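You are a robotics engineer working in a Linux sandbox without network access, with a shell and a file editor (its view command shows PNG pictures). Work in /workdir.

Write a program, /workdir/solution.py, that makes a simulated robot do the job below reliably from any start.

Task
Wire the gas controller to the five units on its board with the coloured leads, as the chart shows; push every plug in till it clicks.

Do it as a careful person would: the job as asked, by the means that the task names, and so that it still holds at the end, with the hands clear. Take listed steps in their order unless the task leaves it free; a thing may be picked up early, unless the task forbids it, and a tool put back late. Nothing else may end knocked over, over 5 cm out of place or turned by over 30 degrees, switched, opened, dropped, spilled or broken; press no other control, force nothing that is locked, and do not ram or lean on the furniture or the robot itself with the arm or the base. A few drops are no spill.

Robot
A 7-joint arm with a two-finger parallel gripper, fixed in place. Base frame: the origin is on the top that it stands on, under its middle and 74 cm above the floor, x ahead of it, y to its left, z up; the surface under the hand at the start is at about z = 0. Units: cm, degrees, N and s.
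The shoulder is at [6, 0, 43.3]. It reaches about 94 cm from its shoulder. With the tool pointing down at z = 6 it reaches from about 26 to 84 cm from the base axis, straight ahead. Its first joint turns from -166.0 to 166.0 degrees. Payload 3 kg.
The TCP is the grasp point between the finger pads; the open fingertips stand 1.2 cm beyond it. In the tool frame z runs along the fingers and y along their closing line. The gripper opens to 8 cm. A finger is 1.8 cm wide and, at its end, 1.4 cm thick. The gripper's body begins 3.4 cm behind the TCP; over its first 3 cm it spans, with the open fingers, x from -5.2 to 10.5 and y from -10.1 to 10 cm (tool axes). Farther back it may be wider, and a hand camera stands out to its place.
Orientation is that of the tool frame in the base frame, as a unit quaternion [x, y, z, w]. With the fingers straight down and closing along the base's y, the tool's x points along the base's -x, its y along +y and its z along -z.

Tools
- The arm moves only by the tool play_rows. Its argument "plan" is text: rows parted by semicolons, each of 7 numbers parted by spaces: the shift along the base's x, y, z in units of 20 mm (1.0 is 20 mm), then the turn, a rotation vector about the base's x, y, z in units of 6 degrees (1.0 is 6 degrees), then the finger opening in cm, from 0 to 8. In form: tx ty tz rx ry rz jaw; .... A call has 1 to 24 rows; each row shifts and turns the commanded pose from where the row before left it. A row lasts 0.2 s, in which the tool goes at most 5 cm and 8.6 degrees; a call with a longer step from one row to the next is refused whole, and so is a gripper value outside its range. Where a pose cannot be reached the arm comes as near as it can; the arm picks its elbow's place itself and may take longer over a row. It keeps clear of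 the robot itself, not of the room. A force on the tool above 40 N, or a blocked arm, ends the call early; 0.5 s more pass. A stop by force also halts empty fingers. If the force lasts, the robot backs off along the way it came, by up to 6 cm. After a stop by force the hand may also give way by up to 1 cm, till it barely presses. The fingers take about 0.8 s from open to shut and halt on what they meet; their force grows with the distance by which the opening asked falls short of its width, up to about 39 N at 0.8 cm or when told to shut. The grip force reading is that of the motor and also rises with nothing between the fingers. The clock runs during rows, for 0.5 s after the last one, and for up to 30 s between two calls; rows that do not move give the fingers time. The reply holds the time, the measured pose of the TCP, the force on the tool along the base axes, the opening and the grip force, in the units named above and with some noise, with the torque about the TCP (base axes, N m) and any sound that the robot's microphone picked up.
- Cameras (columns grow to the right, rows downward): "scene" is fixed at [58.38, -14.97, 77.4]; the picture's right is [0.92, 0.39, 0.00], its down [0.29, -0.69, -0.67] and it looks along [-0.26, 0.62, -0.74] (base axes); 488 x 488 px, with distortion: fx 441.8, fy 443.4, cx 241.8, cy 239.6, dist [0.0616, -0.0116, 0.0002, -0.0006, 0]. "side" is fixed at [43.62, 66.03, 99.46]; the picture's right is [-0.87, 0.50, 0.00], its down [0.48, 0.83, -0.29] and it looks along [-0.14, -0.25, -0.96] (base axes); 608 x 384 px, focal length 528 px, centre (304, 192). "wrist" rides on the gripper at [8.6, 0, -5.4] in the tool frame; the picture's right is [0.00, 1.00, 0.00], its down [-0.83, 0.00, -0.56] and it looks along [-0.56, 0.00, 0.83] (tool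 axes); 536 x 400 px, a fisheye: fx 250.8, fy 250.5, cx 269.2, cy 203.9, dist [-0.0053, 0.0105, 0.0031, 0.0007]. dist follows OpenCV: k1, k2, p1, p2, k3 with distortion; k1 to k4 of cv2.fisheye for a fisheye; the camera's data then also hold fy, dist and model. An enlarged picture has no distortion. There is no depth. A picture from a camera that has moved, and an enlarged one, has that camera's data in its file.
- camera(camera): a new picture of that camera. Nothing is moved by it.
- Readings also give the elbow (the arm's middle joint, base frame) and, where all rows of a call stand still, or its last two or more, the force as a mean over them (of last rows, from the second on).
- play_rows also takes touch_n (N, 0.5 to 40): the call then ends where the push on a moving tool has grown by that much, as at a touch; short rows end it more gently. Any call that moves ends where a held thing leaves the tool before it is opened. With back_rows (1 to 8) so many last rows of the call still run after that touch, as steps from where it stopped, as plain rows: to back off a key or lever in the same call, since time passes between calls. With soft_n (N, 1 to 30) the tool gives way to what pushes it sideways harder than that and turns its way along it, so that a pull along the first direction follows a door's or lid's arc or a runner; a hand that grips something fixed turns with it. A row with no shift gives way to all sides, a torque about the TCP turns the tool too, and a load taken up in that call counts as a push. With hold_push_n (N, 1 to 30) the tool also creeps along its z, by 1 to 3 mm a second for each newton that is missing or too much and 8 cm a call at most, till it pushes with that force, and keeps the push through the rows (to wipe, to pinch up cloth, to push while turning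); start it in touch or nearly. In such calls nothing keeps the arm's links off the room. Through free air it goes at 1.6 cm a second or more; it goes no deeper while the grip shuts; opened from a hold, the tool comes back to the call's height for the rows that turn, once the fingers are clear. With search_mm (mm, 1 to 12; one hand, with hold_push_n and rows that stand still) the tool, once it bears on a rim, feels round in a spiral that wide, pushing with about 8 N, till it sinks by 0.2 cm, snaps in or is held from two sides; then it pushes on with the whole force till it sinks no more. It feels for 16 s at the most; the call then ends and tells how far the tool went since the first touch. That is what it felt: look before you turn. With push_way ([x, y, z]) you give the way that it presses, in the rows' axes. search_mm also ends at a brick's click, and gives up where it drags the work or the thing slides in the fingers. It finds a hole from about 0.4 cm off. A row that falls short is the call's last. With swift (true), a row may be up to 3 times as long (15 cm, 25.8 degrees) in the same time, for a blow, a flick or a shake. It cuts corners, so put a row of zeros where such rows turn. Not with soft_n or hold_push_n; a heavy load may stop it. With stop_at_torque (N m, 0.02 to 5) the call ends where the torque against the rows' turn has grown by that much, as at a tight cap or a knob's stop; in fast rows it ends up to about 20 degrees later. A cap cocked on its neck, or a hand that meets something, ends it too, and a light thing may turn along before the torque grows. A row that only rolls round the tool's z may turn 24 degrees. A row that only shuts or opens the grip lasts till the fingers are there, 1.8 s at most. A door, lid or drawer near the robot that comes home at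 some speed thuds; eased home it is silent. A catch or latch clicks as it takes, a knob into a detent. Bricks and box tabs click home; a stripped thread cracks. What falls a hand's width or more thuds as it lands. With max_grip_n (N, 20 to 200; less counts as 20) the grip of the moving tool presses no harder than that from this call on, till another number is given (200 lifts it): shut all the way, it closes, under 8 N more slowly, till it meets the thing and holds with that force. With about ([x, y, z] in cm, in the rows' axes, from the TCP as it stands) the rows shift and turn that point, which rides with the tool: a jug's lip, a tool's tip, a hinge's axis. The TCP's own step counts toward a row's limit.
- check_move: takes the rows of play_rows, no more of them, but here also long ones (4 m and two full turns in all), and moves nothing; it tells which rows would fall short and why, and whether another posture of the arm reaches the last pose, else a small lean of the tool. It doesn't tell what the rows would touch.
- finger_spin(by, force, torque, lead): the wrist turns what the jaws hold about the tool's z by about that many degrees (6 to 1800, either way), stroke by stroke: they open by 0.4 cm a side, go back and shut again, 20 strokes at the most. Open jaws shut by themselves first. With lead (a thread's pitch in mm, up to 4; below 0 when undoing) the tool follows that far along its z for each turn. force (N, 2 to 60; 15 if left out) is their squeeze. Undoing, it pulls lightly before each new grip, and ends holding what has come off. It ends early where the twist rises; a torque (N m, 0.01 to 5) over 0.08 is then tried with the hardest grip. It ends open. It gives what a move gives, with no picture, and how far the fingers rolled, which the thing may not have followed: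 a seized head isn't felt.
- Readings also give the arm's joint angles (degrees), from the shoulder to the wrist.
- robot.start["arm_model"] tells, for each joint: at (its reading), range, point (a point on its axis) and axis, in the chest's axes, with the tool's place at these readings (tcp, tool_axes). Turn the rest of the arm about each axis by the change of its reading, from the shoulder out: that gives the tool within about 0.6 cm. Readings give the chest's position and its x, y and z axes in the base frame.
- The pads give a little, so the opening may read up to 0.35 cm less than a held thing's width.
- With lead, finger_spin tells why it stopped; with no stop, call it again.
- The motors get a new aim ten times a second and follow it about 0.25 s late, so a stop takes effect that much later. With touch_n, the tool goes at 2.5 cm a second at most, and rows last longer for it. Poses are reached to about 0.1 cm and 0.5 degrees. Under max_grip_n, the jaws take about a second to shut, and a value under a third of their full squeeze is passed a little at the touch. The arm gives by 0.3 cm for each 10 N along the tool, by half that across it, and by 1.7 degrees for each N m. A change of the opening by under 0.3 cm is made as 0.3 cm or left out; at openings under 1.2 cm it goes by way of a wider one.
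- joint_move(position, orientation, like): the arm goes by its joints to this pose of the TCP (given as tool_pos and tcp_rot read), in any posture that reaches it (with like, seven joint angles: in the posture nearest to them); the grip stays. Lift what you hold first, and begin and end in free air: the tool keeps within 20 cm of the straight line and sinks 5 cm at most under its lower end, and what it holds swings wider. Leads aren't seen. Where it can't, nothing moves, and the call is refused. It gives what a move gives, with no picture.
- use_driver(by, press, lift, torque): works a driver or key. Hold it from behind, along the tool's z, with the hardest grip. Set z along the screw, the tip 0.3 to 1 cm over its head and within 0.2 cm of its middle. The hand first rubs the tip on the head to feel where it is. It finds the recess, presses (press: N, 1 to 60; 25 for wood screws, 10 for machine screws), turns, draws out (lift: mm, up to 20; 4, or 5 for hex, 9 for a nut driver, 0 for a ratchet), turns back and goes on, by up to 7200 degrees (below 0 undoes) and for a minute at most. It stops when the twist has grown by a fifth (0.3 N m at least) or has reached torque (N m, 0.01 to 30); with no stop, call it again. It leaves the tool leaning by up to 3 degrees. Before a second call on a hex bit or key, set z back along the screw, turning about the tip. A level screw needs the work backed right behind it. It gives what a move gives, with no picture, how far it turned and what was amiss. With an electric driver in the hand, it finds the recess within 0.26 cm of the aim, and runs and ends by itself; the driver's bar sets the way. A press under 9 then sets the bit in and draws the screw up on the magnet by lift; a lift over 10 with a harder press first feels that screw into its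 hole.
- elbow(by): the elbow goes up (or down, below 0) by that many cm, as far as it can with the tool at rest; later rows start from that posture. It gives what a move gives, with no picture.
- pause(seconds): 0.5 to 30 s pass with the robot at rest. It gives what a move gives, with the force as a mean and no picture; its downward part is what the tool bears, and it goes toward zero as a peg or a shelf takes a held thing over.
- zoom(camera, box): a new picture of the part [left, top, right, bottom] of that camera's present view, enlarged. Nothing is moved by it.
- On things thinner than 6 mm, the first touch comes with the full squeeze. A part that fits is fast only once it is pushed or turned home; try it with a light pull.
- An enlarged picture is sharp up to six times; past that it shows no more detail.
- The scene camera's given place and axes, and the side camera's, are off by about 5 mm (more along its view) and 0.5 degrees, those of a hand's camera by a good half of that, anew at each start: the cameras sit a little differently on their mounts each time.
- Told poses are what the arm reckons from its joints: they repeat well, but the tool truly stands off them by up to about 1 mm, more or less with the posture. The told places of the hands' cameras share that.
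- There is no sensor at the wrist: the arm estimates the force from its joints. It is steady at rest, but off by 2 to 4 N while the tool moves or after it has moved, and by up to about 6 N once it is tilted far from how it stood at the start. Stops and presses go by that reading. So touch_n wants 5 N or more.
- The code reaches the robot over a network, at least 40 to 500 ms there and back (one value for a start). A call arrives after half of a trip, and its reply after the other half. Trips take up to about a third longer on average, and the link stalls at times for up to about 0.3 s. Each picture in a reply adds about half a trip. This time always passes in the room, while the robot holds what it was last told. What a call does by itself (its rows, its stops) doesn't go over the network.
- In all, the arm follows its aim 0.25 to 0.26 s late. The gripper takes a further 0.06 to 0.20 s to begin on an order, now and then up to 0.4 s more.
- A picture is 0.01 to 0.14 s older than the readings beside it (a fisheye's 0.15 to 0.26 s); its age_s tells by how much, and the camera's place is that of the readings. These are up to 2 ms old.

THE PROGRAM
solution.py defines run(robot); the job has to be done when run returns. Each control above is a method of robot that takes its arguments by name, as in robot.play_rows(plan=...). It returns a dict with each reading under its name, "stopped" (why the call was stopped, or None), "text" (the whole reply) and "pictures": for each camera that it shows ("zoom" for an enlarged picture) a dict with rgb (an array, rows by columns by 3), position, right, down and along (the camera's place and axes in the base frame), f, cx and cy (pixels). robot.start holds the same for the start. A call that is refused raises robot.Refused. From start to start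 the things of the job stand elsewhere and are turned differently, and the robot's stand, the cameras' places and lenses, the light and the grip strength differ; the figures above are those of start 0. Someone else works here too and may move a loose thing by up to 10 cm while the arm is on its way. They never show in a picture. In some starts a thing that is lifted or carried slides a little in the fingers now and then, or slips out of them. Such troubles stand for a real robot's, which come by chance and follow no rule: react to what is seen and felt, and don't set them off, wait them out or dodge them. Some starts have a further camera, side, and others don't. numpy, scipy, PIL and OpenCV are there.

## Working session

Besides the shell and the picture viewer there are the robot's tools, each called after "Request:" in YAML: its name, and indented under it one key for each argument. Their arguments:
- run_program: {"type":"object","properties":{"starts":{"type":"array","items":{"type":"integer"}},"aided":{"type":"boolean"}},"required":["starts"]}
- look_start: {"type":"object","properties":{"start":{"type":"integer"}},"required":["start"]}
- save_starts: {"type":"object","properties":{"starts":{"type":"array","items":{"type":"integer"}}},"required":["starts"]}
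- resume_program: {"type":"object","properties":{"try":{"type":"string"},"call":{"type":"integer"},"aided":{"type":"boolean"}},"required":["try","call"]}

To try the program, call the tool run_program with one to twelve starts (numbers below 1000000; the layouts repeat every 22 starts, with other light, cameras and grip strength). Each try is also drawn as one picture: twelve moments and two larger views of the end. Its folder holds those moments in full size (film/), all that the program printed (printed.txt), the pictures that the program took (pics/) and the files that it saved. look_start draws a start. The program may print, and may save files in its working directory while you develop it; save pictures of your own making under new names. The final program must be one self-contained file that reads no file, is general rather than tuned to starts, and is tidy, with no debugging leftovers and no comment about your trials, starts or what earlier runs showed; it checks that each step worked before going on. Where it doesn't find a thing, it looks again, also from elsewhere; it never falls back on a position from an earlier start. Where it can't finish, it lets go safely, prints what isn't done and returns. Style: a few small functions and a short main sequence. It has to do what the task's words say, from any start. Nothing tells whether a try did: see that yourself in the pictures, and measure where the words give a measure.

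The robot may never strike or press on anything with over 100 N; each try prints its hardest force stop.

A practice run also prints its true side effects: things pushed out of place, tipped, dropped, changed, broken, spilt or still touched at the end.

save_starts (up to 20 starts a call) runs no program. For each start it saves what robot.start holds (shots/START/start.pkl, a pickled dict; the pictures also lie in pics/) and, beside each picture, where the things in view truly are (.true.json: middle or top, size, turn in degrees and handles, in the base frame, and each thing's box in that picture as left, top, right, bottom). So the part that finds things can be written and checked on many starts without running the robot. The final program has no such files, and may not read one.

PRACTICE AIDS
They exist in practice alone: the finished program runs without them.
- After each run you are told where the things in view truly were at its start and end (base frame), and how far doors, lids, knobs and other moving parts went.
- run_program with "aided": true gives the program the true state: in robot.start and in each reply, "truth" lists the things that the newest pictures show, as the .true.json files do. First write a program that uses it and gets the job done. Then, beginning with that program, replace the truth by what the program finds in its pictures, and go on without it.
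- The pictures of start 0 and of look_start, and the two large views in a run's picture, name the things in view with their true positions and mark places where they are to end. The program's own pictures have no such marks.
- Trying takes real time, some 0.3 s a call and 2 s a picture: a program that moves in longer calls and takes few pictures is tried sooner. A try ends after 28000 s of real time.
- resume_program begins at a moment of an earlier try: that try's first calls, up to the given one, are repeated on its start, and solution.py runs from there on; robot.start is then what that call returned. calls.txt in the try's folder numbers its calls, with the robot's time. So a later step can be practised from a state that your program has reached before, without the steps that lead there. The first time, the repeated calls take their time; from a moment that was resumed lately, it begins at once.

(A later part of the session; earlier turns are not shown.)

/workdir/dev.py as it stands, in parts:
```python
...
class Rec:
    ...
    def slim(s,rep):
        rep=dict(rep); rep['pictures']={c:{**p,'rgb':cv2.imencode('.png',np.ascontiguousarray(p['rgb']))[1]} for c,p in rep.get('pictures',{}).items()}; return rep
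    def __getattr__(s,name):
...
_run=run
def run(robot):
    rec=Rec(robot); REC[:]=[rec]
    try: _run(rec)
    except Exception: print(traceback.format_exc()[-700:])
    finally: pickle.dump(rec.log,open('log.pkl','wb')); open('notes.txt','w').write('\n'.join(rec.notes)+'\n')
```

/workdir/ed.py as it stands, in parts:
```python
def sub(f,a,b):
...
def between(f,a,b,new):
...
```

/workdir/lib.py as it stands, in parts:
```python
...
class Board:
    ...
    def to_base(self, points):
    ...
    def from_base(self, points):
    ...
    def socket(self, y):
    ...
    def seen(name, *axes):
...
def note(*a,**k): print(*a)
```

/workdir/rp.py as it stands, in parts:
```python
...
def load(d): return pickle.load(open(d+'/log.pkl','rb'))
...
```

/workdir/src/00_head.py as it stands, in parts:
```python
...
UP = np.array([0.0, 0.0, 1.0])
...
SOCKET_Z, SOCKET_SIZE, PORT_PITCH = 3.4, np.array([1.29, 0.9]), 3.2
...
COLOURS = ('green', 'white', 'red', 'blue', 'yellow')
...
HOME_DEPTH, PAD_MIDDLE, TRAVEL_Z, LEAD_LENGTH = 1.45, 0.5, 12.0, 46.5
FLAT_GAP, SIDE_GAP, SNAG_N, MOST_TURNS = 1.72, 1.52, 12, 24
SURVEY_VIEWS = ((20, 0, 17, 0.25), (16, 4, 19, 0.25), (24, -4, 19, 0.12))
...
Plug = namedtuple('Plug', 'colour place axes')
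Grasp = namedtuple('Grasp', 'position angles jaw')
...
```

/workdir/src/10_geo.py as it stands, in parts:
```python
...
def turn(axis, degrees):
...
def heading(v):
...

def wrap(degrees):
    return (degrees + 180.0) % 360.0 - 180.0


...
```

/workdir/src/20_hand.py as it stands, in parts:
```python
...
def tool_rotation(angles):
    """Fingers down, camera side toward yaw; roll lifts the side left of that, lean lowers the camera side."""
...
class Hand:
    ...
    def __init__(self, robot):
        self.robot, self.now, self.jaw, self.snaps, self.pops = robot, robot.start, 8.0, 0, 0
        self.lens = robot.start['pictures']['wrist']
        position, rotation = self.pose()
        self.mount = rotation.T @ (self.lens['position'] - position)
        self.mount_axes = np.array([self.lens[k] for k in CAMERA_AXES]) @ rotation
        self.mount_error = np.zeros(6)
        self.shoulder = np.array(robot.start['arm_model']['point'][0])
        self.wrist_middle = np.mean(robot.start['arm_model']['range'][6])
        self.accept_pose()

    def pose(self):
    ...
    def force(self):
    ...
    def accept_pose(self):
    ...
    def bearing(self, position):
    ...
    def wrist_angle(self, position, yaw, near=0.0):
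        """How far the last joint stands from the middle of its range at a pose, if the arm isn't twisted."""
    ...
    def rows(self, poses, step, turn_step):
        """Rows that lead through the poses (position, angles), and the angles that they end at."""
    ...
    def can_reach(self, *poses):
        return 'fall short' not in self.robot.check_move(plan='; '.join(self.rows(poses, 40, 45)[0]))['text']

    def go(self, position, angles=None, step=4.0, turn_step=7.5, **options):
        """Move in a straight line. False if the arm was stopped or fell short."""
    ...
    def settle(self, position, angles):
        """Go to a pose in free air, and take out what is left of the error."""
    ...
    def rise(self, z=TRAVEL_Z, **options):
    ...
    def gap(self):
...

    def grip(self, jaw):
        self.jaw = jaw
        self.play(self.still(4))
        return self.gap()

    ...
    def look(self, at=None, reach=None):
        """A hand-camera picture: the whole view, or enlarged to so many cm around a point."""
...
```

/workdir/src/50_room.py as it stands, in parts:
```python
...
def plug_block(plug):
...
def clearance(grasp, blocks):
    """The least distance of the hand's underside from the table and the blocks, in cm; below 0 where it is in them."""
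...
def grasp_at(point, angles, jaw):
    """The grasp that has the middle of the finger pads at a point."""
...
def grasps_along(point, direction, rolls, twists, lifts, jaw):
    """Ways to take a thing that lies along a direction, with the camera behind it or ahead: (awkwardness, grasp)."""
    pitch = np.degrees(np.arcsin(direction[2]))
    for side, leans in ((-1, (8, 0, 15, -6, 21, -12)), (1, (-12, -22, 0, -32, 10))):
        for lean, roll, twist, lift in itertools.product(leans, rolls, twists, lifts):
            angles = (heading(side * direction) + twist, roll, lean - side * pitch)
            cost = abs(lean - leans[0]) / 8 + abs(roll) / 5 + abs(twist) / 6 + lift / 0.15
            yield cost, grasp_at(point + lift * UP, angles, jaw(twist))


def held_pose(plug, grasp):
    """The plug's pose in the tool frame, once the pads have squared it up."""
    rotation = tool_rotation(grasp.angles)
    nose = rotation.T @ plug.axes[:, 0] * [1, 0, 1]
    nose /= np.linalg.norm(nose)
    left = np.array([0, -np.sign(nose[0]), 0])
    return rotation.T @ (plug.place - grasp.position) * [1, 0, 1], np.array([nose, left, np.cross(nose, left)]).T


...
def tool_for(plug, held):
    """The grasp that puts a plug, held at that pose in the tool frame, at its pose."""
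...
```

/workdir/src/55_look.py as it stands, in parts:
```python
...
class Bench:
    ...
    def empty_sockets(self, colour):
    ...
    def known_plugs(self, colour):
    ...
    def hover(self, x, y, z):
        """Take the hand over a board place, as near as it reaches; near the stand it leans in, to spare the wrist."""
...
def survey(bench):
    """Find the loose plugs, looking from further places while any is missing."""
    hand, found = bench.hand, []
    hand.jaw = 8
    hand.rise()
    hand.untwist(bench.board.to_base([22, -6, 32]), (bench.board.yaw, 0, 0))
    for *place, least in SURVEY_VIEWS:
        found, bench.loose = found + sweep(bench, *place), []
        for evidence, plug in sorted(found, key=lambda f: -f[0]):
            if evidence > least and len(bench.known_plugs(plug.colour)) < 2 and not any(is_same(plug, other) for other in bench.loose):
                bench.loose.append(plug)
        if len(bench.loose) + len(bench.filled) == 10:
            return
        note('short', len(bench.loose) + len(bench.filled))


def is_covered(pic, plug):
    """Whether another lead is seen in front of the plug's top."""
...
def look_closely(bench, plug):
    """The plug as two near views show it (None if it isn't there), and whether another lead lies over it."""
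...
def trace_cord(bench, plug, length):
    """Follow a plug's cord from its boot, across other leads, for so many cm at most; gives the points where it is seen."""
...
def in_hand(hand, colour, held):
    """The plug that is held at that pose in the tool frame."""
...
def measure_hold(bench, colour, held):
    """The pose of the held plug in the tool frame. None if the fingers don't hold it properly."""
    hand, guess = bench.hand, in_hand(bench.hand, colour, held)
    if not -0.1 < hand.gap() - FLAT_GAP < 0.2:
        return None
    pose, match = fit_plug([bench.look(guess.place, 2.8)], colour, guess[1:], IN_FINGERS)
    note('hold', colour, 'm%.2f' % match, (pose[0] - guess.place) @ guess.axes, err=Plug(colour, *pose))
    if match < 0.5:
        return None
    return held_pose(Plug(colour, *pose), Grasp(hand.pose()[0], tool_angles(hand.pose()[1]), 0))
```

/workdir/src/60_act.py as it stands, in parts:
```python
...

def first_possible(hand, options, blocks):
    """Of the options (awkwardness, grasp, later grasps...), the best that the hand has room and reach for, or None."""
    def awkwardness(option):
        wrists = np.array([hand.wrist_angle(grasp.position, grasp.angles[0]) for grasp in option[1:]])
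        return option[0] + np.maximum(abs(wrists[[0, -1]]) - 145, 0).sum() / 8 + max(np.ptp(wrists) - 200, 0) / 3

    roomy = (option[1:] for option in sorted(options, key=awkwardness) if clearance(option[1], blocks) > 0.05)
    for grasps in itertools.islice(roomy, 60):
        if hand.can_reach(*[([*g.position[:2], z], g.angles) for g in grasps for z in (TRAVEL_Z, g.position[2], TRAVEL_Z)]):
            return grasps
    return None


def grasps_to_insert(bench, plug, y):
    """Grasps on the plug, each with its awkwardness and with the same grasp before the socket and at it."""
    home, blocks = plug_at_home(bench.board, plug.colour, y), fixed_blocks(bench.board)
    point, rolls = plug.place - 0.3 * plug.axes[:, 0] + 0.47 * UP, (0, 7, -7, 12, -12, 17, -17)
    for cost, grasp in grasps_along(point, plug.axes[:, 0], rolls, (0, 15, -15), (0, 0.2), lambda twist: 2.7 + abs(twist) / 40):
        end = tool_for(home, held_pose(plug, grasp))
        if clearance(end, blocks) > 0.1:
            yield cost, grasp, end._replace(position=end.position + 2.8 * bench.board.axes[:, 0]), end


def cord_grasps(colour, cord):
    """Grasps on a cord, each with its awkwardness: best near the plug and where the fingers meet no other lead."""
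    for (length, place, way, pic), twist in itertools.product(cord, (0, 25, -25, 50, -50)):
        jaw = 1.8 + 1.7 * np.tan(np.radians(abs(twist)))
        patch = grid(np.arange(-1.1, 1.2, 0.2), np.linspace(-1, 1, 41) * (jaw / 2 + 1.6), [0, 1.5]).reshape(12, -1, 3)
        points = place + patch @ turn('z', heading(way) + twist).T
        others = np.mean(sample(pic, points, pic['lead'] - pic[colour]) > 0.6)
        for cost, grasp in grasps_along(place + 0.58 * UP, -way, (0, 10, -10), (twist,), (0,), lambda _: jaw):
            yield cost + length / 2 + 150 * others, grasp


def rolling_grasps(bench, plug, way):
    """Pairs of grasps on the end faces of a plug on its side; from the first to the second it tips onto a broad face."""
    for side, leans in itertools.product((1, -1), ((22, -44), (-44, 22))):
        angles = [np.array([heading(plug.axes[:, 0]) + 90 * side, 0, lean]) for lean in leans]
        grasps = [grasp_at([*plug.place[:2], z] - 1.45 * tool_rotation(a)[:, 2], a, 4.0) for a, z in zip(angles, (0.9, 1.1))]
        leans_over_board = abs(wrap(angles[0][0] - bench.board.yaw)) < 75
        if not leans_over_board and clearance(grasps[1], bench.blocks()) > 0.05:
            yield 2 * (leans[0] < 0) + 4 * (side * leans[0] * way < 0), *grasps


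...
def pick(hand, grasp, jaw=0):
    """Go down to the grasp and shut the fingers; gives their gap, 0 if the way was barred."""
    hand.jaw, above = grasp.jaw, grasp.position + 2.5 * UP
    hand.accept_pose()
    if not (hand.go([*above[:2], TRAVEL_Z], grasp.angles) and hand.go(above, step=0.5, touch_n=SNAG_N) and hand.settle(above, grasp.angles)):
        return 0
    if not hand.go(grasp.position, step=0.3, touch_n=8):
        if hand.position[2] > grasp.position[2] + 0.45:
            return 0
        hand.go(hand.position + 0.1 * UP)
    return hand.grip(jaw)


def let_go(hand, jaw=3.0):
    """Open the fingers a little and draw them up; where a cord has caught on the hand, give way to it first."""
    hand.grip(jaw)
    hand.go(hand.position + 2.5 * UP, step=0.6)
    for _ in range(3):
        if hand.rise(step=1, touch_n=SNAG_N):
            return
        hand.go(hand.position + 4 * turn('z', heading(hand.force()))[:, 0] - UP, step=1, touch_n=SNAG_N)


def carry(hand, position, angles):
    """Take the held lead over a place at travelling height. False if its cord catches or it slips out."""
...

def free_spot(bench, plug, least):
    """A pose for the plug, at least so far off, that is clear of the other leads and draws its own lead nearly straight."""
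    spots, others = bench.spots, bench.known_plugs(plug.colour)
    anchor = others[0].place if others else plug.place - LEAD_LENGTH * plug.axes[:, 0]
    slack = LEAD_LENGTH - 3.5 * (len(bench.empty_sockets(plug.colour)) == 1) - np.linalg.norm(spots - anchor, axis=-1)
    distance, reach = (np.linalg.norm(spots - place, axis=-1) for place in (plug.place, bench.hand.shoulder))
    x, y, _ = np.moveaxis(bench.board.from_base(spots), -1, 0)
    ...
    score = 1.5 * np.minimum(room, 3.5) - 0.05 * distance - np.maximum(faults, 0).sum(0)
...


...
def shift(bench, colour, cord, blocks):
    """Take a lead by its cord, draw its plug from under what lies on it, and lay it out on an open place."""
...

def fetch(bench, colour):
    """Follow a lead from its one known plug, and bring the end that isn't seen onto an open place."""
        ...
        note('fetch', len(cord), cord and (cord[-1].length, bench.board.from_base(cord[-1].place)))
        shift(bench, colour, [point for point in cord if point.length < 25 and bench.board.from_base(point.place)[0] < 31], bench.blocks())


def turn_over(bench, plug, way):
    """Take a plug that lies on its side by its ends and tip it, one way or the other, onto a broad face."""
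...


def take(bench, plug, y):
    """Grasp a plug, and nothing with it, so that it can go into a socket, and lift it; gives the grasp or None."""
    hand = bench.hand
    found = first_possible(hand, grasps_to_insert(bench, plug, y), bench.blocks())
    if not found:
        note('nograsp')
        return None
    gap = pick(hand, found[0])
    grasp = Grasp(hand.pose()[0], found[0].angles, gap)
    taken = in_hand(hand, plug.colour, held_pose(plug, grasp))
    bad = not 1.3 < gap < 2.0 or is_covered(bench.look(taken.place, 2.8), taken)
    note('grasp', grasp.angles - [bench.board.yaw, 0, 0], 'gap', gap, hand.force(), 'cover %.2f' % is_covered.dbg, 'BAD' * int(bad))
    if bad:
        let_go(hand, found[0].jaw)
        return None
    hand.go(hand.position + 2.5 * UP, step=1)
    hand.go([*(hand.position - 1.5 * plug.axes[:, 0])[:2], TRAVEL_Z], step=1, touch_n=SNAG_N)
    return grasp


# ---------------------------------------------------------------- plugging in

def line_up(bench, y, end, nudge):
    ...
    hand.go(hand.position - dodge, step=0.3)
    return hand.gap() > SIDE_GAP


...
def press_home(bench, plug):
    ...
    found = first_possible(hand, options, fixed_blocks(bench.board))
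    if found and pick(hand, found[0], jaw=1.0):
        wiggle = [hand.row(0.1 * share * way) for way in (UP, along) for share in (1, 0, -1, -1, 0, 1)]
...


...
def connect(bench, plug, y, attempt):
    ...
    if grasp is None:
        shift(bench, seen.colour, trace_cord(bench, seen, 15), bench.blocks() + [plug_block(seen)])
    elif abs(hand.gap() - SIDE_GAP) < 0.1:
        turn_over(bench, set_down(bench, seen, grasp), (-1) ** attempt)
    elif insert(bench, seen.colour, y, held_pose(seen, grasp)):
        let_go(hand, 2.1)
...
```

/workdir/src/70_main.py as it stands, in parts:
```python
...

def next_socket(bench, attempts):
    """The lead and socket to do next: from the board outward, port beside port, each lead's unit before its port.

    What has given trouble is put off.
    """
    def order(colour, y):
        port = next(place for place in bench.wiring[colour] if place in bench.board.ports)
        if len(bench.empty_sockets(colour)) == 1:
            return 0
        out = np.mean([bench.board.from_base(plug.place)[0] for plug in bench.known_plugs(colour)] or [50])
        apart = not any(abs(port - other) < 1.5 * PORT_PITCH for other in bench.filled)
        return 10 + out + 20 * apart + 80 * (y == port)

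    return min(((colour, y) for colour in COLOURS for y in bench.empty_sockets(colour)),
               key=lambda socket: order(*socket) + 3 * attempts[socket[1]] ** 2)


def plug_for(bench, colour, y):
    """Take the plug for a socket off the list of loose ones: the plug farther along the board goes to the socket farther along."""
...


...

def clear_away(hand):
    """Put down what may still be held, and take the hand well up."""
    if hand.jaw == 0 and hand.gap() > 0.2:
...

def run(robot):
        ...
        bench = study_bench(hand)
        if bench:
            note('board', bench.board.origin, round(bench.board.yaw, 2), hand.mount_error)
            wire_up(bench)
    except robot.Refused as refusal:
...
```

```bash
cd /workdir; grep -v -E "^[0-9]+ +(rock|push|hold|socket)" runs/035_start21/notes.txt | grep -E "b\(|blue|lay|shift|turn|ends|rolled|grasp|!|fetch" | cut -c1-130 | head -120
```

```text
26 loose g(23,-24) g(29,23) w(14,-39) w(2,7) y(12,17) r(10,-15) b(3,16) r(10,32) y(7,-29) b(5,-31) 
26 == blue to 15 0
30 close blue m1.00  err [0.03 0.01 0.01] yaw 2.0 pitch -1.5/90 z0.8
30 nograsp
32 shift: no hold 14
39 loose g(23,-24) g(29,23) y(12,17) w(14,-39) w(2,7) r(10,-15) b(3,16) r(10,32) b(5,-31) y(7,-29) 
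39 == blue to 15 1
43 close blue m1.00  err [ 0.02 -0.06  0.08] yaw 2.3 pitch -1.9/90 z0.8
43 nograsp
45 shift: no hold 15
52 loose g(23,-24) g(29,23) y(12,17) w(14,-39) w(2,7) r(10,-15) b(3,16) r(10,32) b(5,-31) y(7,-29) 
64 grasp [-79.36   0.   -20.8 ] gap 1.73 [-1.1 -1.1 -0.8] cover 0.00 
97 loose g(23,-24) g(29,23) y(12,17) w(3,8) b(3,16) r(10,32) y(7,-30) r(10,-15) b(5,-31) 
108    ! row 2: the force on the tool passed its limit at 40 N (the readings are from af [-2.1, -2.8, 1.1] [23.2 52.6  2.6]
109 grasp [-76.13 -12.     7.9 ] gap 1.5 [-2.1 -2.8  1.1] cover 0.00 
111 lay [3.14 7.8  1.34] -> [16.25 14.75  0.8 ] -34
123 turn over [array([168.11,   0.  ,  22.  ]), array([168.11,   0.  , -44.  ])] err [-0.02  0.01  0.01] yaw 1.1 pitch -2.5/90 z0.
130   ends 2.66 [-0.1 -1.9 -0.7] [-0.    0.   -0.05]
132   rolled 2.66
144 loose g(29,23) g(23,-24) w(14,16) b(3,16) y(12,17) r(10,32) y(7,-30) r(10,-15) b(5,-31) 
148 nograsp
157 shift 2 15 [-98.2   0.    8. ] gap 0.29
159 lay [13.55 15.55  1.02] -> [18.75 13.75  0.8 ] -16
179 loose w(19,14) g(23,-24) g(29,23) b(3,16) y(12,17) r(10,32) b(5,-31) y(7,-30) r(10,-15) 
191 grasp [-112.61    0.      6.91] gap 1.7 [-0.4 -1.8  0.4] cover 0.00 
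230 loose g(23,-24) g(29,23) y(11,17) b(3,16) r(10,32) y(7,-30) b(5,-31) r(10,-15) 
242 grasp [-88.73   0.    12.9 ] gap 1.73 [ 0.4 -0.3  1.2] cover 0.00 
270 loose g(23,-24) g(29,23) r(11,-16) b(3,16) y(7,-30) y(12,15) b(5,-31) 
280    ! row 10: TOUCH [0.0, -1.9, 1.7] [31.  29.   2.1]
283 grasp [-100.11    0.    -10.66] gap 1.7 [ 2.1 -0.1  0.2] cover 0.00 
311 loose g(23,-24) g(29,23) b(3,16) y(7,-31) y(11,14) b(5,-31) 
311 == blue to 15 2
315 close blue m1.00  err [0.02 0.03 0.01] yaw 1.0 pitch -1.4/90 z0.8
315 nograsp
317 shift: no hold 15
324 loose g(23,-24) g(29,23) b(3,16) y(11,13) y(7,-31) b(5,-31) 
336 grasp [-98.57   0.    -9.41] gap 1.7 [-0.9 -2.   1. ] cover 0.00 
366 loose g(28,17) b(3,16) y(7,-31) y(11,13) b(5,-31) 
378 grasp [-104.72    0.      5.99] gap 1.7 [-0.6 -1.3  0.3] cover 0.00 
405 loose b(3,16) y(7,-31) y(11,13) b(5,-31) 
417 grasp [-54.52   0.     6.99] gap 1.7 [-1.3 -2.7  0.6] cover 0.00 
445 loose y(9,-12) b(3,16) b(5,-31) 
457 grasp [-115.68    0.    -10.39] gap 1.7 [-0.4 -1.6 -1.2] cover 0.03 
486 loose b(3,16) b(5,-31) 
486 == blue to 15 3
490 close blue m1.00  err [ 0.   -0.03  0.05] yaw 0.9 pitch -1.4/90 z0.8
490 nograsp
492 shift: no hold 15
499 loose b(5,-31) b(3,16) 
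499 == blue to 15 4
503 close blue m1.00  err [ 0.01 -0.07  0.07] yaw 1.0 pitch -1.3/90 z0.8
503 nograsp
505 shift: no hold 15
512 loose b(3,16) b(5,-31) 
512 == blue to 15 5
516 close blue m1.00  err [0.01 0.01 0.01] yaw 0.8 pitch -1.2/90 z0.8
516 nograsp
518 shift: no hold 15
525 loose b(3,16) b(5,-31) 
525 == blue to 3 0
529 close blue m1.00  err [ 0.08  0.01 -0.01] yaw -2.0 pitch -1.7/90 z0.8
538 grasp [-89.02  -7.   -10.33] gap 1.7 [-1.5 -2.4 -0.6] cover 0.00 
548    ! row 7: TOUCH [0.4, -1.9, 1.9] [24.  48.2  5.1]
558    ! row 4: TOUCH [-1.8, -2.9, 0.6] [23.8 48.3  5.1]
568    ! row 6: TOUCH [0.3, -1.7, -0.7] [23.5 47.9  5.1]
568 lay [  4.86 -31.15   0.8 ] -> [ 18.  -28.    0.8] 18
583 loose b(22,-33) b(2,5) 
583 == blue to 3 1
587 close blue m0.74  err [ 0.18 -0.08  0.01] yaw -102.6 pitch -16.8/71 z1.2
595 grasp [-125.61    0.      4.75] gap 1.54 [ 0.  -3.8  0.8] cover 0.00 
597 lay [ 22.36 -32.53   1.31] -> [ 24.  -30.    0.8] 68
609 turn over [array([-192.47,    0.  ,   22.  ]), array([-192.47,    0.  ,  -44.  ])] err [ 0.14  0.04 -0.  ] yaw -106.5 pitch -1
612    ! w 13 (row 13: joint 6 at its end (1 is at the shoulder); short by 0.4 cm and 0.0 degrees) [0.4, -2.9, -0.7] [44.2 10.4  6
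612   ends 0 [ 0.4 -2.9 -0.7] [ 0.19 -0.07  3.28]
624 loose b(2,3) b(25,-35) 
624 == blue to 3 2
628 close blue m0.81  err [ 0.17 -0.07 -0.06] yaw -109.2 pitch -17.4/70 z1.3
636 grasp [-105.19    0.      5.41] gap 1.54 [-0.2 -1.2 -0.1] cover 0.00 
638 lay [ 24.62 -34.63   1.34] -> [ 24.  -30.    0.8] 49
642    ! row 7: TOUCH [0.1, -1.3, -0.3] [43.7 15.5  1.9]
650 turn over [array([-190.44,    0.  ,  -44.  ]), array([-190.44,    0.  ,   22.  ])] err [ 0.15  0.   -0.1 ] yaw -115.4 pitch -1
657   ends 2.69 [-0.8 -4.1  2.3] [-0.01  0.01 -0.01]
659   rolled 2.69
660    ! row 4: TOUCH [1.1, -3.7, -2.5] [42.8 10.7  3.2]
672 loose b(22,-35) b(2,2) 
672 == blue to 3 3
676 close blue m0.78  err [ 0.1  -0.01 -0.06] yaw -100.8 pitch -17.3/71 z1.3
684 grasp [-106.78    0.      5.27] gap 1.54 [ 0.1 -1.9  0.2] cover 0.00 
686 lay [ 22.1  -34.48   1.34] -> [ 24.  -30.    0.8] 52
698 turn over [array([-181.09,    0.  ,   22.  ]), array([-181.09,    0.  ,  -44.  ])] err [0.12 0.03 0.02] yaw -98.1 pitch -17.3/
705   ends 2.66 [-1.8 -3.   0.7] [-0.09 -0.   -0.03]
707   rolled 2.66
708    ! row 6: TOUCH [-2.8, -2.8, 1.1] [45.1 10.3  2.6]
719 loose b(2,2) b(23,-36) 
719 == blue to 15 6
723 close blue m0.79  err [ 0.06  0.07 -0.02] yaw 5.4 pitch -0.4/90 z0.9
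723 nograsp
732 shift 10 15 [-45.61   0.     0.  ] gap 0.29
734 lay [0.27 0.23 0.65] -> [15.5 10.   0.8] -35
748 loose b(19,-28) b(8,0) 
748 == blue to 3 4
752 close blue m0.99  err [ 0.08  0.01 -0.05] yaw -179.9 pitch 12.8/103 z1.2
760 grasp [-70.83   0.   -24.83] gap 1.73 [-0.8 -0.8  0.1] cover 0.00 
769    ! row 7: TOUCH [0.7, -1.4, -0.3] [23.8 48.1  5.1]
789    ! row 6: TOUCH [-1.2, -1.6, 2.0] [23.7 48.   5.1]
789 lay [ 19.18 -28.26   1.08] -> [ 24.  -30.    0.8] 8
804 loose b(24,-29) b(6,-1) 
804 == blue to 15 7
808 close blue m0.84 covered err [ 0.1   0.05 -0.04] yaw -179.7 pitch -1.1/90 z0.8
817 shift 3 15 [-29.68   0.     8.  ] gap 0.32
819 lay [5.95 0.   0.91] -> [18.  15.   0.8] -53
833 loose b(22,-18) b(18,15) 
833 == blue to 3 5
837 close blue m1.00  err [ 0.11  0.02 -0.03] yaw -1.3 pitch -2.2/90 z0.9
845 grasp [-97.26   0.    -9.75] gap 1.7 [-1.2 -3.7  0.5] cover 0.00 
854    ! row 7: TOUCH [-1.8, -3.0, 0.5] [23.6 48.2  5.2]
864    ! row 4: TOUCH [-0.6, 0.2, 2.9] [23.6 48.3  5.2]
874    ! row 8: TOUCH [-1.4, -1.0, 2.3] [23.5 48.3  4.8]
874 lay [ 21.59 -18.58   0.88] -> [ 24.  -30.    0.8] 15
879    ! row 8: TOUCH [1.1, -1.3, -1.0] [44.  15.5  2. ]
```

```bash
cd /workdir; ls shots | head -50 | tr '\n' ' '; ls shots/18 shots/18/pics; python - <<'E'
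import json,glob,numpy as np
for s in range(40):
    fs=sorted(glob.glob(f'shots/{s}/pics/*.true.json'))
    T={}
    for f in fs:
        d=json.load(open(f)); d=d if isinstance(d,list) else d.get('things',d)
        for t in d:
            if 'plug' in t['name']: T[(t['name'],tuple(np.round(t['centre'][:2],0)))]=t
    odd=[(t['name'][0],t['centre'],t.get('tilt'),t['size']) for t in T.values() if abs(t['centre'][2]-0.8)>0.04]
    print(s,len(T),odd)
E
```

```text
0 1 10 11 12 13 14 15 16 17 18 19 2 20 21 22 23 24 25 26 27 28 29 3 30 31 32 33 34 35 36 37 38 39 4 5 6 7 8 9 shots/18:
pics
start.pkl

shots/18/pics:
000_scene.json
000_scene.png
000_scene.true.json
000_side.json
000_side.png
000_side.true.json
000_wrist.json
000_wrist.png
000_wrist.true.json
0 10 []
1 10 []
2 10 []
3 10 []
4 10 []
5 10 []
6 10 [('w', [23.4, 57.6, 0.9], 87, [1.8, 1.6, 4.4])]
7 10 []
8 10 []
9 10 []
10 10 []
11 10 []
12 10 []
13 10 [('y', [31.3, 17.8, 0.9], 83, [1.8, 1.6, 4.4])]
14 10 []
15 10 []
16 10 []
17 10 [('w', [23.5, 53.4, 1.0], 88, [1.8, 1.6, 4.4])]
18 10 [('b', [21.7, 31.3, 0.9], 90, [1.8, 1.6, 4.4]), ('b', [25.0, 79.1, 0.9], 90, [1.8, 1.6, 4.4]), ('y', [25.7, 58.7, 1.1], 90, [1.8, 1.6, 4.4])]
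19 10 []
20 10 [('b', [65.1, -28.1, 0.9], 86, [1.8, 1.6, 4.4])]
21 10 []
22 10 []
23 10 []
24 10 []
25 10 []
26 10 []
27 10 []
28 10 [('w', [23.4, 57.5, 0.9], 87, [1.8, 1.6, 4.4])]
29 10 []
30 10 []
31 10 []
32 10 []
33 10 []
34 10 []
35 10 [('y', [31.3, 17.8, 0.9], 83, [1.8, 1.6, 4.4])]
36 10 []
37 10 []
38 10 []
39 10 [('w', [23.5, 53.4, 1.0], 88, [1.8, 1.6, 4.4])]
```

```bash
cd /workdir; cp -r src src_v3; cat ed.py; cat shw.py | head -40; python - <<'E'
from ed import *
# hand
between('src/20_hand.py', "    def untwist(self, position, angles):", "    def gap(self):", '''    def is_twisted(self):
        joints = self.now['joint angles']
        return abs(joints[2]) > 60 or abs(joints[4]) > 85 or joints[5] < 0

    def untwist(self, position, angles):
        """Go to a pose in free air by the joints, into the arm's plain posture."""
        note('untwist', np.round(self.now['joint angles']))
        like = [self.bearing(position), 0, 0, 125, 0, 45, self.wrist_middle + self.wrist_angle(position, angles[0])]
        orientation = Rotation.from_matrix(tool_rotation(angles)).as_quat()
        self.now = self.robot.joint_move(position=position.tolist(), orientation=orientation.tolist(), like=[*map(float, like)])
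        self.accept_pose()
        note('   ->', np.round(self.now['joint angles']))

''')
E
sed -n '/def is_twisted/,/def grip/p' src/20_hand.py
```

```text
def sub(f,a,b):
    f='/workdir/src/'+f; s=open(f).read(); assert s.count(a)==1,(f,a,s.count(a)); open(f,'w').write(s.replace(a,b))
def between(f,a,b,new):
    f='/workdir/src/'+f; s=open(f).read(); i=s.index(a); j=s.index(b,i) if b else len(s); open(f,'w').write(s[:i]+new+s[j:])
import sys,pickle,cv2,numpy as np,glob,functools
# args: run:call ... (call with suffix w: the last whole wrist picture before it, offset by /k)
@functools.lru_cache(2)
def L(r): return pickle.load(open(glob.glob('runs/'+r.replace('_','_start'))[0]+'/log.pkl','rb'))
ims=[];H=330
for a in sys.argv[1:]:
    if ':' in a: r,a=a.split(':')
    log=L(r); i=int(a)
    while not log[i][2]['pictures']: i-=1
    p=list(log[i][2]['pictures'].values())[0]; im=cv2.imdecode(p['rgb'],1)[...,::-1]
    im=(255*(im/255.)**.75).astype(np.uint8)
    im=cv2.resize(im,None,fx=H/im.shape[0],fy=H/im.shape[0],interpolation=cv2.INTER_AREA); cv2.putText(im,r+':'+str(i),(5,20),0,.55,(0,255,255),2); ims.append(im)
rows=[];cur=[]
for im in ims:
    if sum(x.shape[1] for x in cur)+im.shape[1]>1340: rows.append(cur);cur=[]
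    cur.append(im)
rows.append(cur); W=max(sum(x.shape[1] for x in r) for r in rows)
cv2.imwrite('v.png',np.vstack([np.hstack(r+[np.zeros((H,W-sum(x.shape[1] for x in r),3),np.uint8)]) for r in rows]))Traceback (most recent call last):
  File "<stdin>", line 3, in <module>
  File "/workdir/ed.py", line 4, in between
    f='/workdir/src/'+f; s=open(f).read(); i=s.index(a); j=s.index(b,i) if b else len(s); open(f,'w').write(s[:i]+new+s[j:])
                           ~~~~^^^
FileNotFoundError: [Errno 2] No such file or directory: '/workdir/src/src/20_hand.py'
```

```bash
cd /workdir; cat runs/03[0-5]_start*/notes.txt | grep -E " grasp .*gap" | sed -E 's/.*gap ([0-9.]+).*cover ([0-9.]+)/\1/' | awk '{printf "%.2f\n",$1}' | sort -n | uniq -c | tr '\n' ';' | tr -s ' '
python - <<'E'
from ed import *
between('20_hand.py', "    def untwist(self, position, angles):", "    def gap(self):", '''    def is_twisted(self):
        joints = self.now['joint angles']
        return abs(joints[2]) > 60 or abs(joints[4]) > 85 or joints[5] < 0

    def untwist(self, position, angles):
        """Go by the joints to a pose in free air, into the arm's plain posture."""
        note('untwist', np.round(self.now['joint angles']))
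        like = [self.bearing(position), 0, 0, 125, 0, 45, self.wrist_middle + self.wrist_angle(position, angles[0])]
        orientation = Rotation.from_matrix(tool_rotation(angles)).as_quat()
        self.now = self.robot.joint_move(position=position.tolist(), orientation=orientation.tolist(), like=[*map(float, like)])
        self.accept_pose()
        note('   ->', np.round(self.now['joint angles']))

''')
sub('20_hand.py',"self.robot, self.now, self.jaw, self.snaps, self.pops = robot, robot.start, 8.0, 0, 0","self.robot, self.now, self.jaw, self.snaps, self.pops, self.misses = robot, robot.start, 8.0, 0, 0, []")
sub('20_hand.py',"self.rows(poses, 40, 45)","self.rows(poses, 40, 60)")
sub('55_look.py',"""    hand.untwist(bench.board.to_base([22, -6, 32]), (bench.board.yaw, 0, 0))
""","""    if hand.is_twisted():
        bench.hover(20, 0, 24)
        hand.untwist(bench.board.to_base([22, -6, 32]), (bench.board.yaw, 0, 0))
""")
sub('10_geo.py',"def wrap(degrees):","""def pitch(v):
    return np.degrees(np.arcsin(v[2]))


def wrap(degrees):""")
sub('50_room.py',"""    pitch = np.degrees(np.arcsin(direction[2]))
    for side""","    for side")
sub('50_room.py',"lean - side * pitch)","lean - side * pitch(direction))")
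sub('50_room.py',"def held_pose(plug, grasp):",'''def by_ends(plug, side, lean, lift):
    """The grasp that has the fingertips on the plug's end faces, just clear of its nose and its boot."""
    angles = (heading(plug.axes[:, 0]) + 90 * side, -side * pitch(plug.axes[:, 0]), lean)
    return grasp_at(plug.place + lift * UP - 1.45 * tool_rotation(angles)[:, 2], angles, 4.0)


def held_pose(plug, grasp):''')
between('60_act.py',"def first_possible","def grasps_to_insert",'''def first_possible(hand, options, blocks):
    """Of the options (awkwardness, grasp, later grasps...), the best that the hand has room and reach for, or None.

    Grasps like one that has missed come last.
    """
    def awkwardness(option):
        cost, (position, angles, _) = option[:2]
        misses = sum(np.linalg.norm(miss.position - position) < 1.2 and abs(wrap(miss.angles - angles)).max() < 20 for miss in hand.misses)
        wrists = np.array([hand.wrist_angle(grasp.position, grasp.angles[0]) for grasp in option[1:]])
        return cost + 10 * misses + np.maximum(abs(wrists[[0, -1]]) - 145, 0).sum() / 8 + max(np.ptp(wrists) - 200, 0) / 3

    roomy = (option[1:] for option in sorted(options, key=awkwardness) if clearance(option[1], blocks) > 0.05)
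    for grasps in itertools.islice(roomy, 70):
        heights = [(g, z) for g in grasps for z in (TRAVEL_Z, g.position[2] + 2.5, g.position[2], TRAVEL_Z)]
        if hand.can_reach(*[([*g.position[:2], z], g.angles) for g, z in heights]):
            return grasps
    return None


def free_spots(bench, plug, least):
    """Poses for the plug, at least so far off, clear of the other leads and with its own drawn nearly straight: (awkwardness, pose)."""
    spots, others = bench.spots, bench.known_plugs(plug.colour)
    anchor = others[0].place if others else plug.place - LEAD_LENGTH * plug.axes[:, 0]
    slack = LEAD_LENGTH - 3.5 * (len(bench.empty_sockets(plug.colour)) == 1) - np.linalg.norm(spots - anchor, axis=-1)
    distance, reach = (np.linalg.norm(spots - place, axis=-1) for place in (plug.place, bench.hand.shoulder))
    x, y, _ = np.moveaxis(bench.board.from_base(spots), -1, 0)
    faults = [least - distance, -2 * slack, 0.3 * slack, 14 - x, x - 24, -30 - y, y - 26, 36 - reach, (reach - 68) / 2]
    room = 0.25 * ndimage.distance_transform_edt(sum(bench.clutter[colour] for colour in COLOURS if colour != plug.colour) < 0.5)
    costs = np.maximum(faults, 0).sum(0) + 0.05 * distance - 1.5 * np.minimum(room, 3.5)
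    for _ in range(3):
        spot = spots[np.unravel_index(costs.argmin(), costs.shape)]
        yield costs.min(), Plug(plug.colour, spot, turn('z', heading(spot - anchor)))
        costs[np.linalg.norm(spots - spot, axis=-1) < 7] = np.inf


''')
between('60_act.py',"def rolling_grasps","def let_go",'''def grasps_to_lay_out(bench, plug, tip):
    """Grasps on the plug's ends, each with its awkwardness and with the pose that lays it on an open place.

    With a tip of 1 or -1, those come first that roll it, that way round, onto its next face.
    """
    leans, blocks = [(22, 22), (-22, -22), (-44, -44)] + [(22, -44), (-44, 22)] * abs(tip), bench.blocks()
    for (cost, spot), swing, side, (first, last) in itertools.product(free_spots(bench, plug, 5), (0, 50, -50), (1, -1), leans):
        grasps = by_ends(plug, side, first, -0.05), by_ends(spot._replace(axes=turn('z', swing) @ spot.axes), side, last, 0.1)
        leans_over_board = max(tool_rotation(grasp.angles)[:, 2] @ bench.board.axes[:, 0] for grasp in grasps) > 0.4
        roll = np.sign(side * (first - last))
        if not leans_over_board and clearance(grasps[1], blocks) > 0.05:
            yield cost + abs(swing) / 25 + abs(first) / 15 + (0 if roll == tip else 6 if roll else 18), *grasps


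# ---------------------------------------------------------------- moving leads

def go_down(hand, grasp):
    """Bring the open fingers down to a grasp. False if the way is barred."""
    hand.jaw, above = grasp.jaw, grasp.position + 2.5 * UP
    hand.accept_pose()
    if not (hand.go([*above[:2], TRAVEL_Z], grasp.angles) and hand.go(above, step=0.5, touch_n=SNAG_N) and hand.settle(above, grasp.angles)):
        return False
    if hand.go(grasp.position, step=0.3, touch_n=8):
        return True
    return hand.position[2] < grasp.position[2] + 0.45 and hand.go(hand.position + 0.1 * UP)


def pick(hand, grasp, least, jaw=0):
    """Go down to the grasp and shut the fingers. False, with the hand drawn back, unless they stop at that gap or wider."""
    if go_down(hand, grasp) and hand.grip(jaw) > least:
        return True
    note('missed', hand.gap(), hand.pose()[0] - grasp.position)
    hand.misses.append(grasp)
    let_go(hand, grasp.jaw)
    return False


''')
sub('60_act.py',"def let_go(hand, jaw=3.0):","def let_go(hand, jaw):")
between('60_act.py',"def free_spot(bench","def fetch",'''def put_down(hand, target, origin):
    """Lay down what is held with the hand at a target, or back at its origin if the cord catches on the way."""
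    if not carry(hand, target.position, target.angles):
        target = origin
        carry(hand, target.position, target.angles)
    hand.go([*hand.position[:2], target.position[2] + 2], step=1, touch_n=SNAG_N)
    hand.go([*hand.position[:2], target.position[2] + 0.2], step=0.3, touch_n=8)
    let_go(hand, max(3.0, origin.jaw + 0.4))


def set_down(bench, plug, grasp, least=0):
    """Lay the held lead out with its plug on an open place; gives the plug's pose there."""
    hand, (_, spot), held = bench.hand, next(free_spots(bench, plug, least)), held_pose(plug, grasp)
    wrist = hand.wrist_angle(spot.place, tool_for(spot, held).angles[0], near=hand.wrist_angle(grasp.position, grasp.angles[0]))
    spot = spot._replace(axes=turn('z', wrist - np.clip(wrist, -150, 150)) @ spot.axes)
    note('lay', bench.board.from_base(plug.place), '->', bench.board.from_base(spot.place), round(wrap(tool_for(spot, held).angles[0] - grasp.angles[0])))
    put_down(hand, tool_for(spot, held), grasp)
    return spot


def move_by_ends(bench, plug, tip=0):
    """Take a plug by its ends to an open place; with a tip, roll it off its side on the way. False if it can't be taken so."""
    hand, (plug, covered) = bench.hand, look_closely(bench, plug)
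    found = plug and not covered and first_possible(hand, grasps_to_lay_out(bench, plug, tip), bench.blocks())
    note('byends', tip, found and [(bench.board.from_base(g.position), g.angles - [bench.board.yaw, 0, 0]) for g in found], err=plug)
    if not (found and pick(hand, found[0], 2.3)):
        return False
    note('  ends', hand.gap())
    put_down(hand, found[1], found[0])
    return True


def move_by_cord(bench, colour, cord, blocks):
    """Take a lead by its cord, draw its plug from under what lies on it, and lay it out on an open place."""
    hand = bench.hand
    found = first_possible(hand, cord_grasps(colour, cord), blocks)
    note('shift', found and min(cord, key=lambda point: np.linalg.norm((point.place - found[0].position)[:2])).length, len(cord), found and found[0].angles - [bench.board.yaw, 0, 0])
    if found and pick(hand, found[0], 0.15):
        length, place, way, _ = min(cord, key=lambda point: np.linalg.norm((point.place - found[0].position)[:2]))
        hand.go(hand.position + 2.5 * UP, step=1)
        hand.go(hand.position + 4 * way + 2 * UP, step=1, touch_n=SNAG_N)
        set_down(bench, Plug(colour, place - (length + 1.9) * way + 0.4 * UP, turn('z', heading(-way))), found[0], least=5)


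''')
sub('60_act.py',"        shift(bench, colour, [point","        move_by_cord(bench, colour, [point")
between('60_act.py',"def turn_over","# ---------------------------------------------------------------- plugging in",'''def take(bench, plug, y):
    """Grasp a plug, and nothing with it, so that it can go into a socket, and lift it; gives the grasp or None."""
    hand = bench.hand
    found = first_possible(hand, grasps_to_insert(bench, plug, y), bench.blocks())
    if not found:
        note('nograsp')
    if not (found and pick(hand, found[0], 1.3)):
        return None
    grasp = Grasp(hand.pose()[0], found[0].angles, hand.gap())
    taken, with_cord = in_hand(hand, plug.colour, held_pose(plug, grasp)), 0.2 < hand.gap() - FLAT_GAP < 0.45
    bad = is_covered(bench.look(taken.place, 2.8), taken) or with_cord
    note('grasp', grasp.angles - [bench.board.yaw, 0, 0], 'gap', hand.gap(), hand.force(), 'cover %.2f' % is_covered.dbg, 'BAD' * int(bad))
    if bad:
        let_go(hand, found[0].jaw)
        return None
    hand.go(hand.position + 2.5 * UP, step=1)
    hand.go([*(hand.position - 1.5 * plug.axes[:, 0])[:2], TRAVEL_Z], step=1, touch_n=SNAG_N)
    return grasp


''')
sub('60_act.py',"    if found and pick(hand, found[0], jaw=1.0):","    if found and pick(hand, found[0], 0.5, jaw=1.0):")
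sub('60_act.py',"""        hand.accept_pose()
    let_go(hand, 2.0)
""","""        hand.accept_pose()
        let_go(hand, 2.0)
""")
sub('60_act.py',"""        shift(bench, seen.colour, trace_cord(bench, seen, 15), bench.blocks() + [plug_block(seen)])
    elif abs(hand.gap() - SIDE_GAP) < 0.1:
        turn_over(bench, set_down(bench, seen, grasp), (-1) ** attempt)
""","""        if covered or not move_by_ends(bench, seen):
            move_by_cord(bench, seen.colour, trace_cord(bench, seen, 15), bench.blocks() + [plug_block(seen)])
    elif not hand.holds_flat():
        move_by_ends(bench, set_down(bench, seen, grasp), tip=(-1) ** attempt)
""")
sub('20_hand.py',"    def grip(self, jaw):",'''    def holds_flat(self):
        """Whether the fingers hold a plug by its narrow sides, as it has to go into a socket."""
        return -0.1 < self.gap() - FLAT_GAP < 0.2

    def grip(self, jaw):''')
sub('55_look.py',"    if not -0.1 < hand.gap() - FLAT_GAP < 0.2:","    if not hand.holds_flat():")
sub('60_act.py',"    return hand.gap() > SIDE_GAP","    return hand.holds_flat()")
sub('00_head.py',"FLAT_GAP, SIDE_GAP, SNAG_N, MOST_TURNS = 1.72, 1.52, 12, 24","FLAT_GAP, SNAG_N, MOST_TURNS = 1.72, 12, 26")
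between('70_main.py',"def next_socket","def plug_for",'''def next_socket(bench, attempts):
    """The lead and socket to do next: from the board outward, each lead's unit before its port, what has given trouble put off.

    The ports are filled one beside the other, since the fingers have no room between two plugs.
    """
    def order(colour, y):
        port = next(place for place in bench.wiring[colour] if place in bench.board.ports)
        if min([abs(port - other) for other in bench.filled if other in bench.board.ports], default=0) > 1.5 * PORT_PITCH:
            return np.inf
        if len(bench.empty_sockets(colour)) == 1:
            return 0
        return 10 + 80 * (y == port) + np.mean([bench.board.from_base(plug.place)[0] for plug in bench.known_plugs(colour)] or [50])

    return min(((colour, y) for colour in COLOURS for y in bench.empty_sockets(colour)),
               key=lambda socket: order(*socket) + 3 * attempts[socket[1]] ** 2)


''')
between('70_main.py',"def clear_away","def run(robot)",'''def clear_away(bench):
    """Put down what may still be held, and take the hand well up over the table."""
    hand = bench.hand
    if hand.jaw == 0 and hand.gap() > 0.2:
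        hand.go([*hand.position[:2], 2.0], step=0.5, touch_n=8)
        let_go(hand, 4.4)
    hand.rise()
    bench.hover(20, 0, 26)


''')
sub('70_main.py',"    clear_away(hand)\n","    if bench:\n        clear_away(bench)\n")
E
sed -i "s/cv2.imencode('.png',np.ascontiguousarray(p\['rgb'\]))/cv2.imencode('.jpg',np.ascontiguousarray(p['rgb']),[1,88])/" dev.py; grep -c jpg dev.py; sh mk.sh; grep -n "SIDE_GAP\|turn_over\|free_spot(" src/*
```

```text
 6 0.00; 2 1.50; 9 1.51; 1 1.52; 1 1.53; 4 1.54; 4 1.68; 33 1.70; 36 1.71; 6 1.72; 48 1.73; 11 1.74; 7 1.75; 1 1.76; 2 1.77; 1 1.78; 2 1.79; 1 1.81; 1 1.82; 1 1.85; 4 2.24; 1 2.26;1
```

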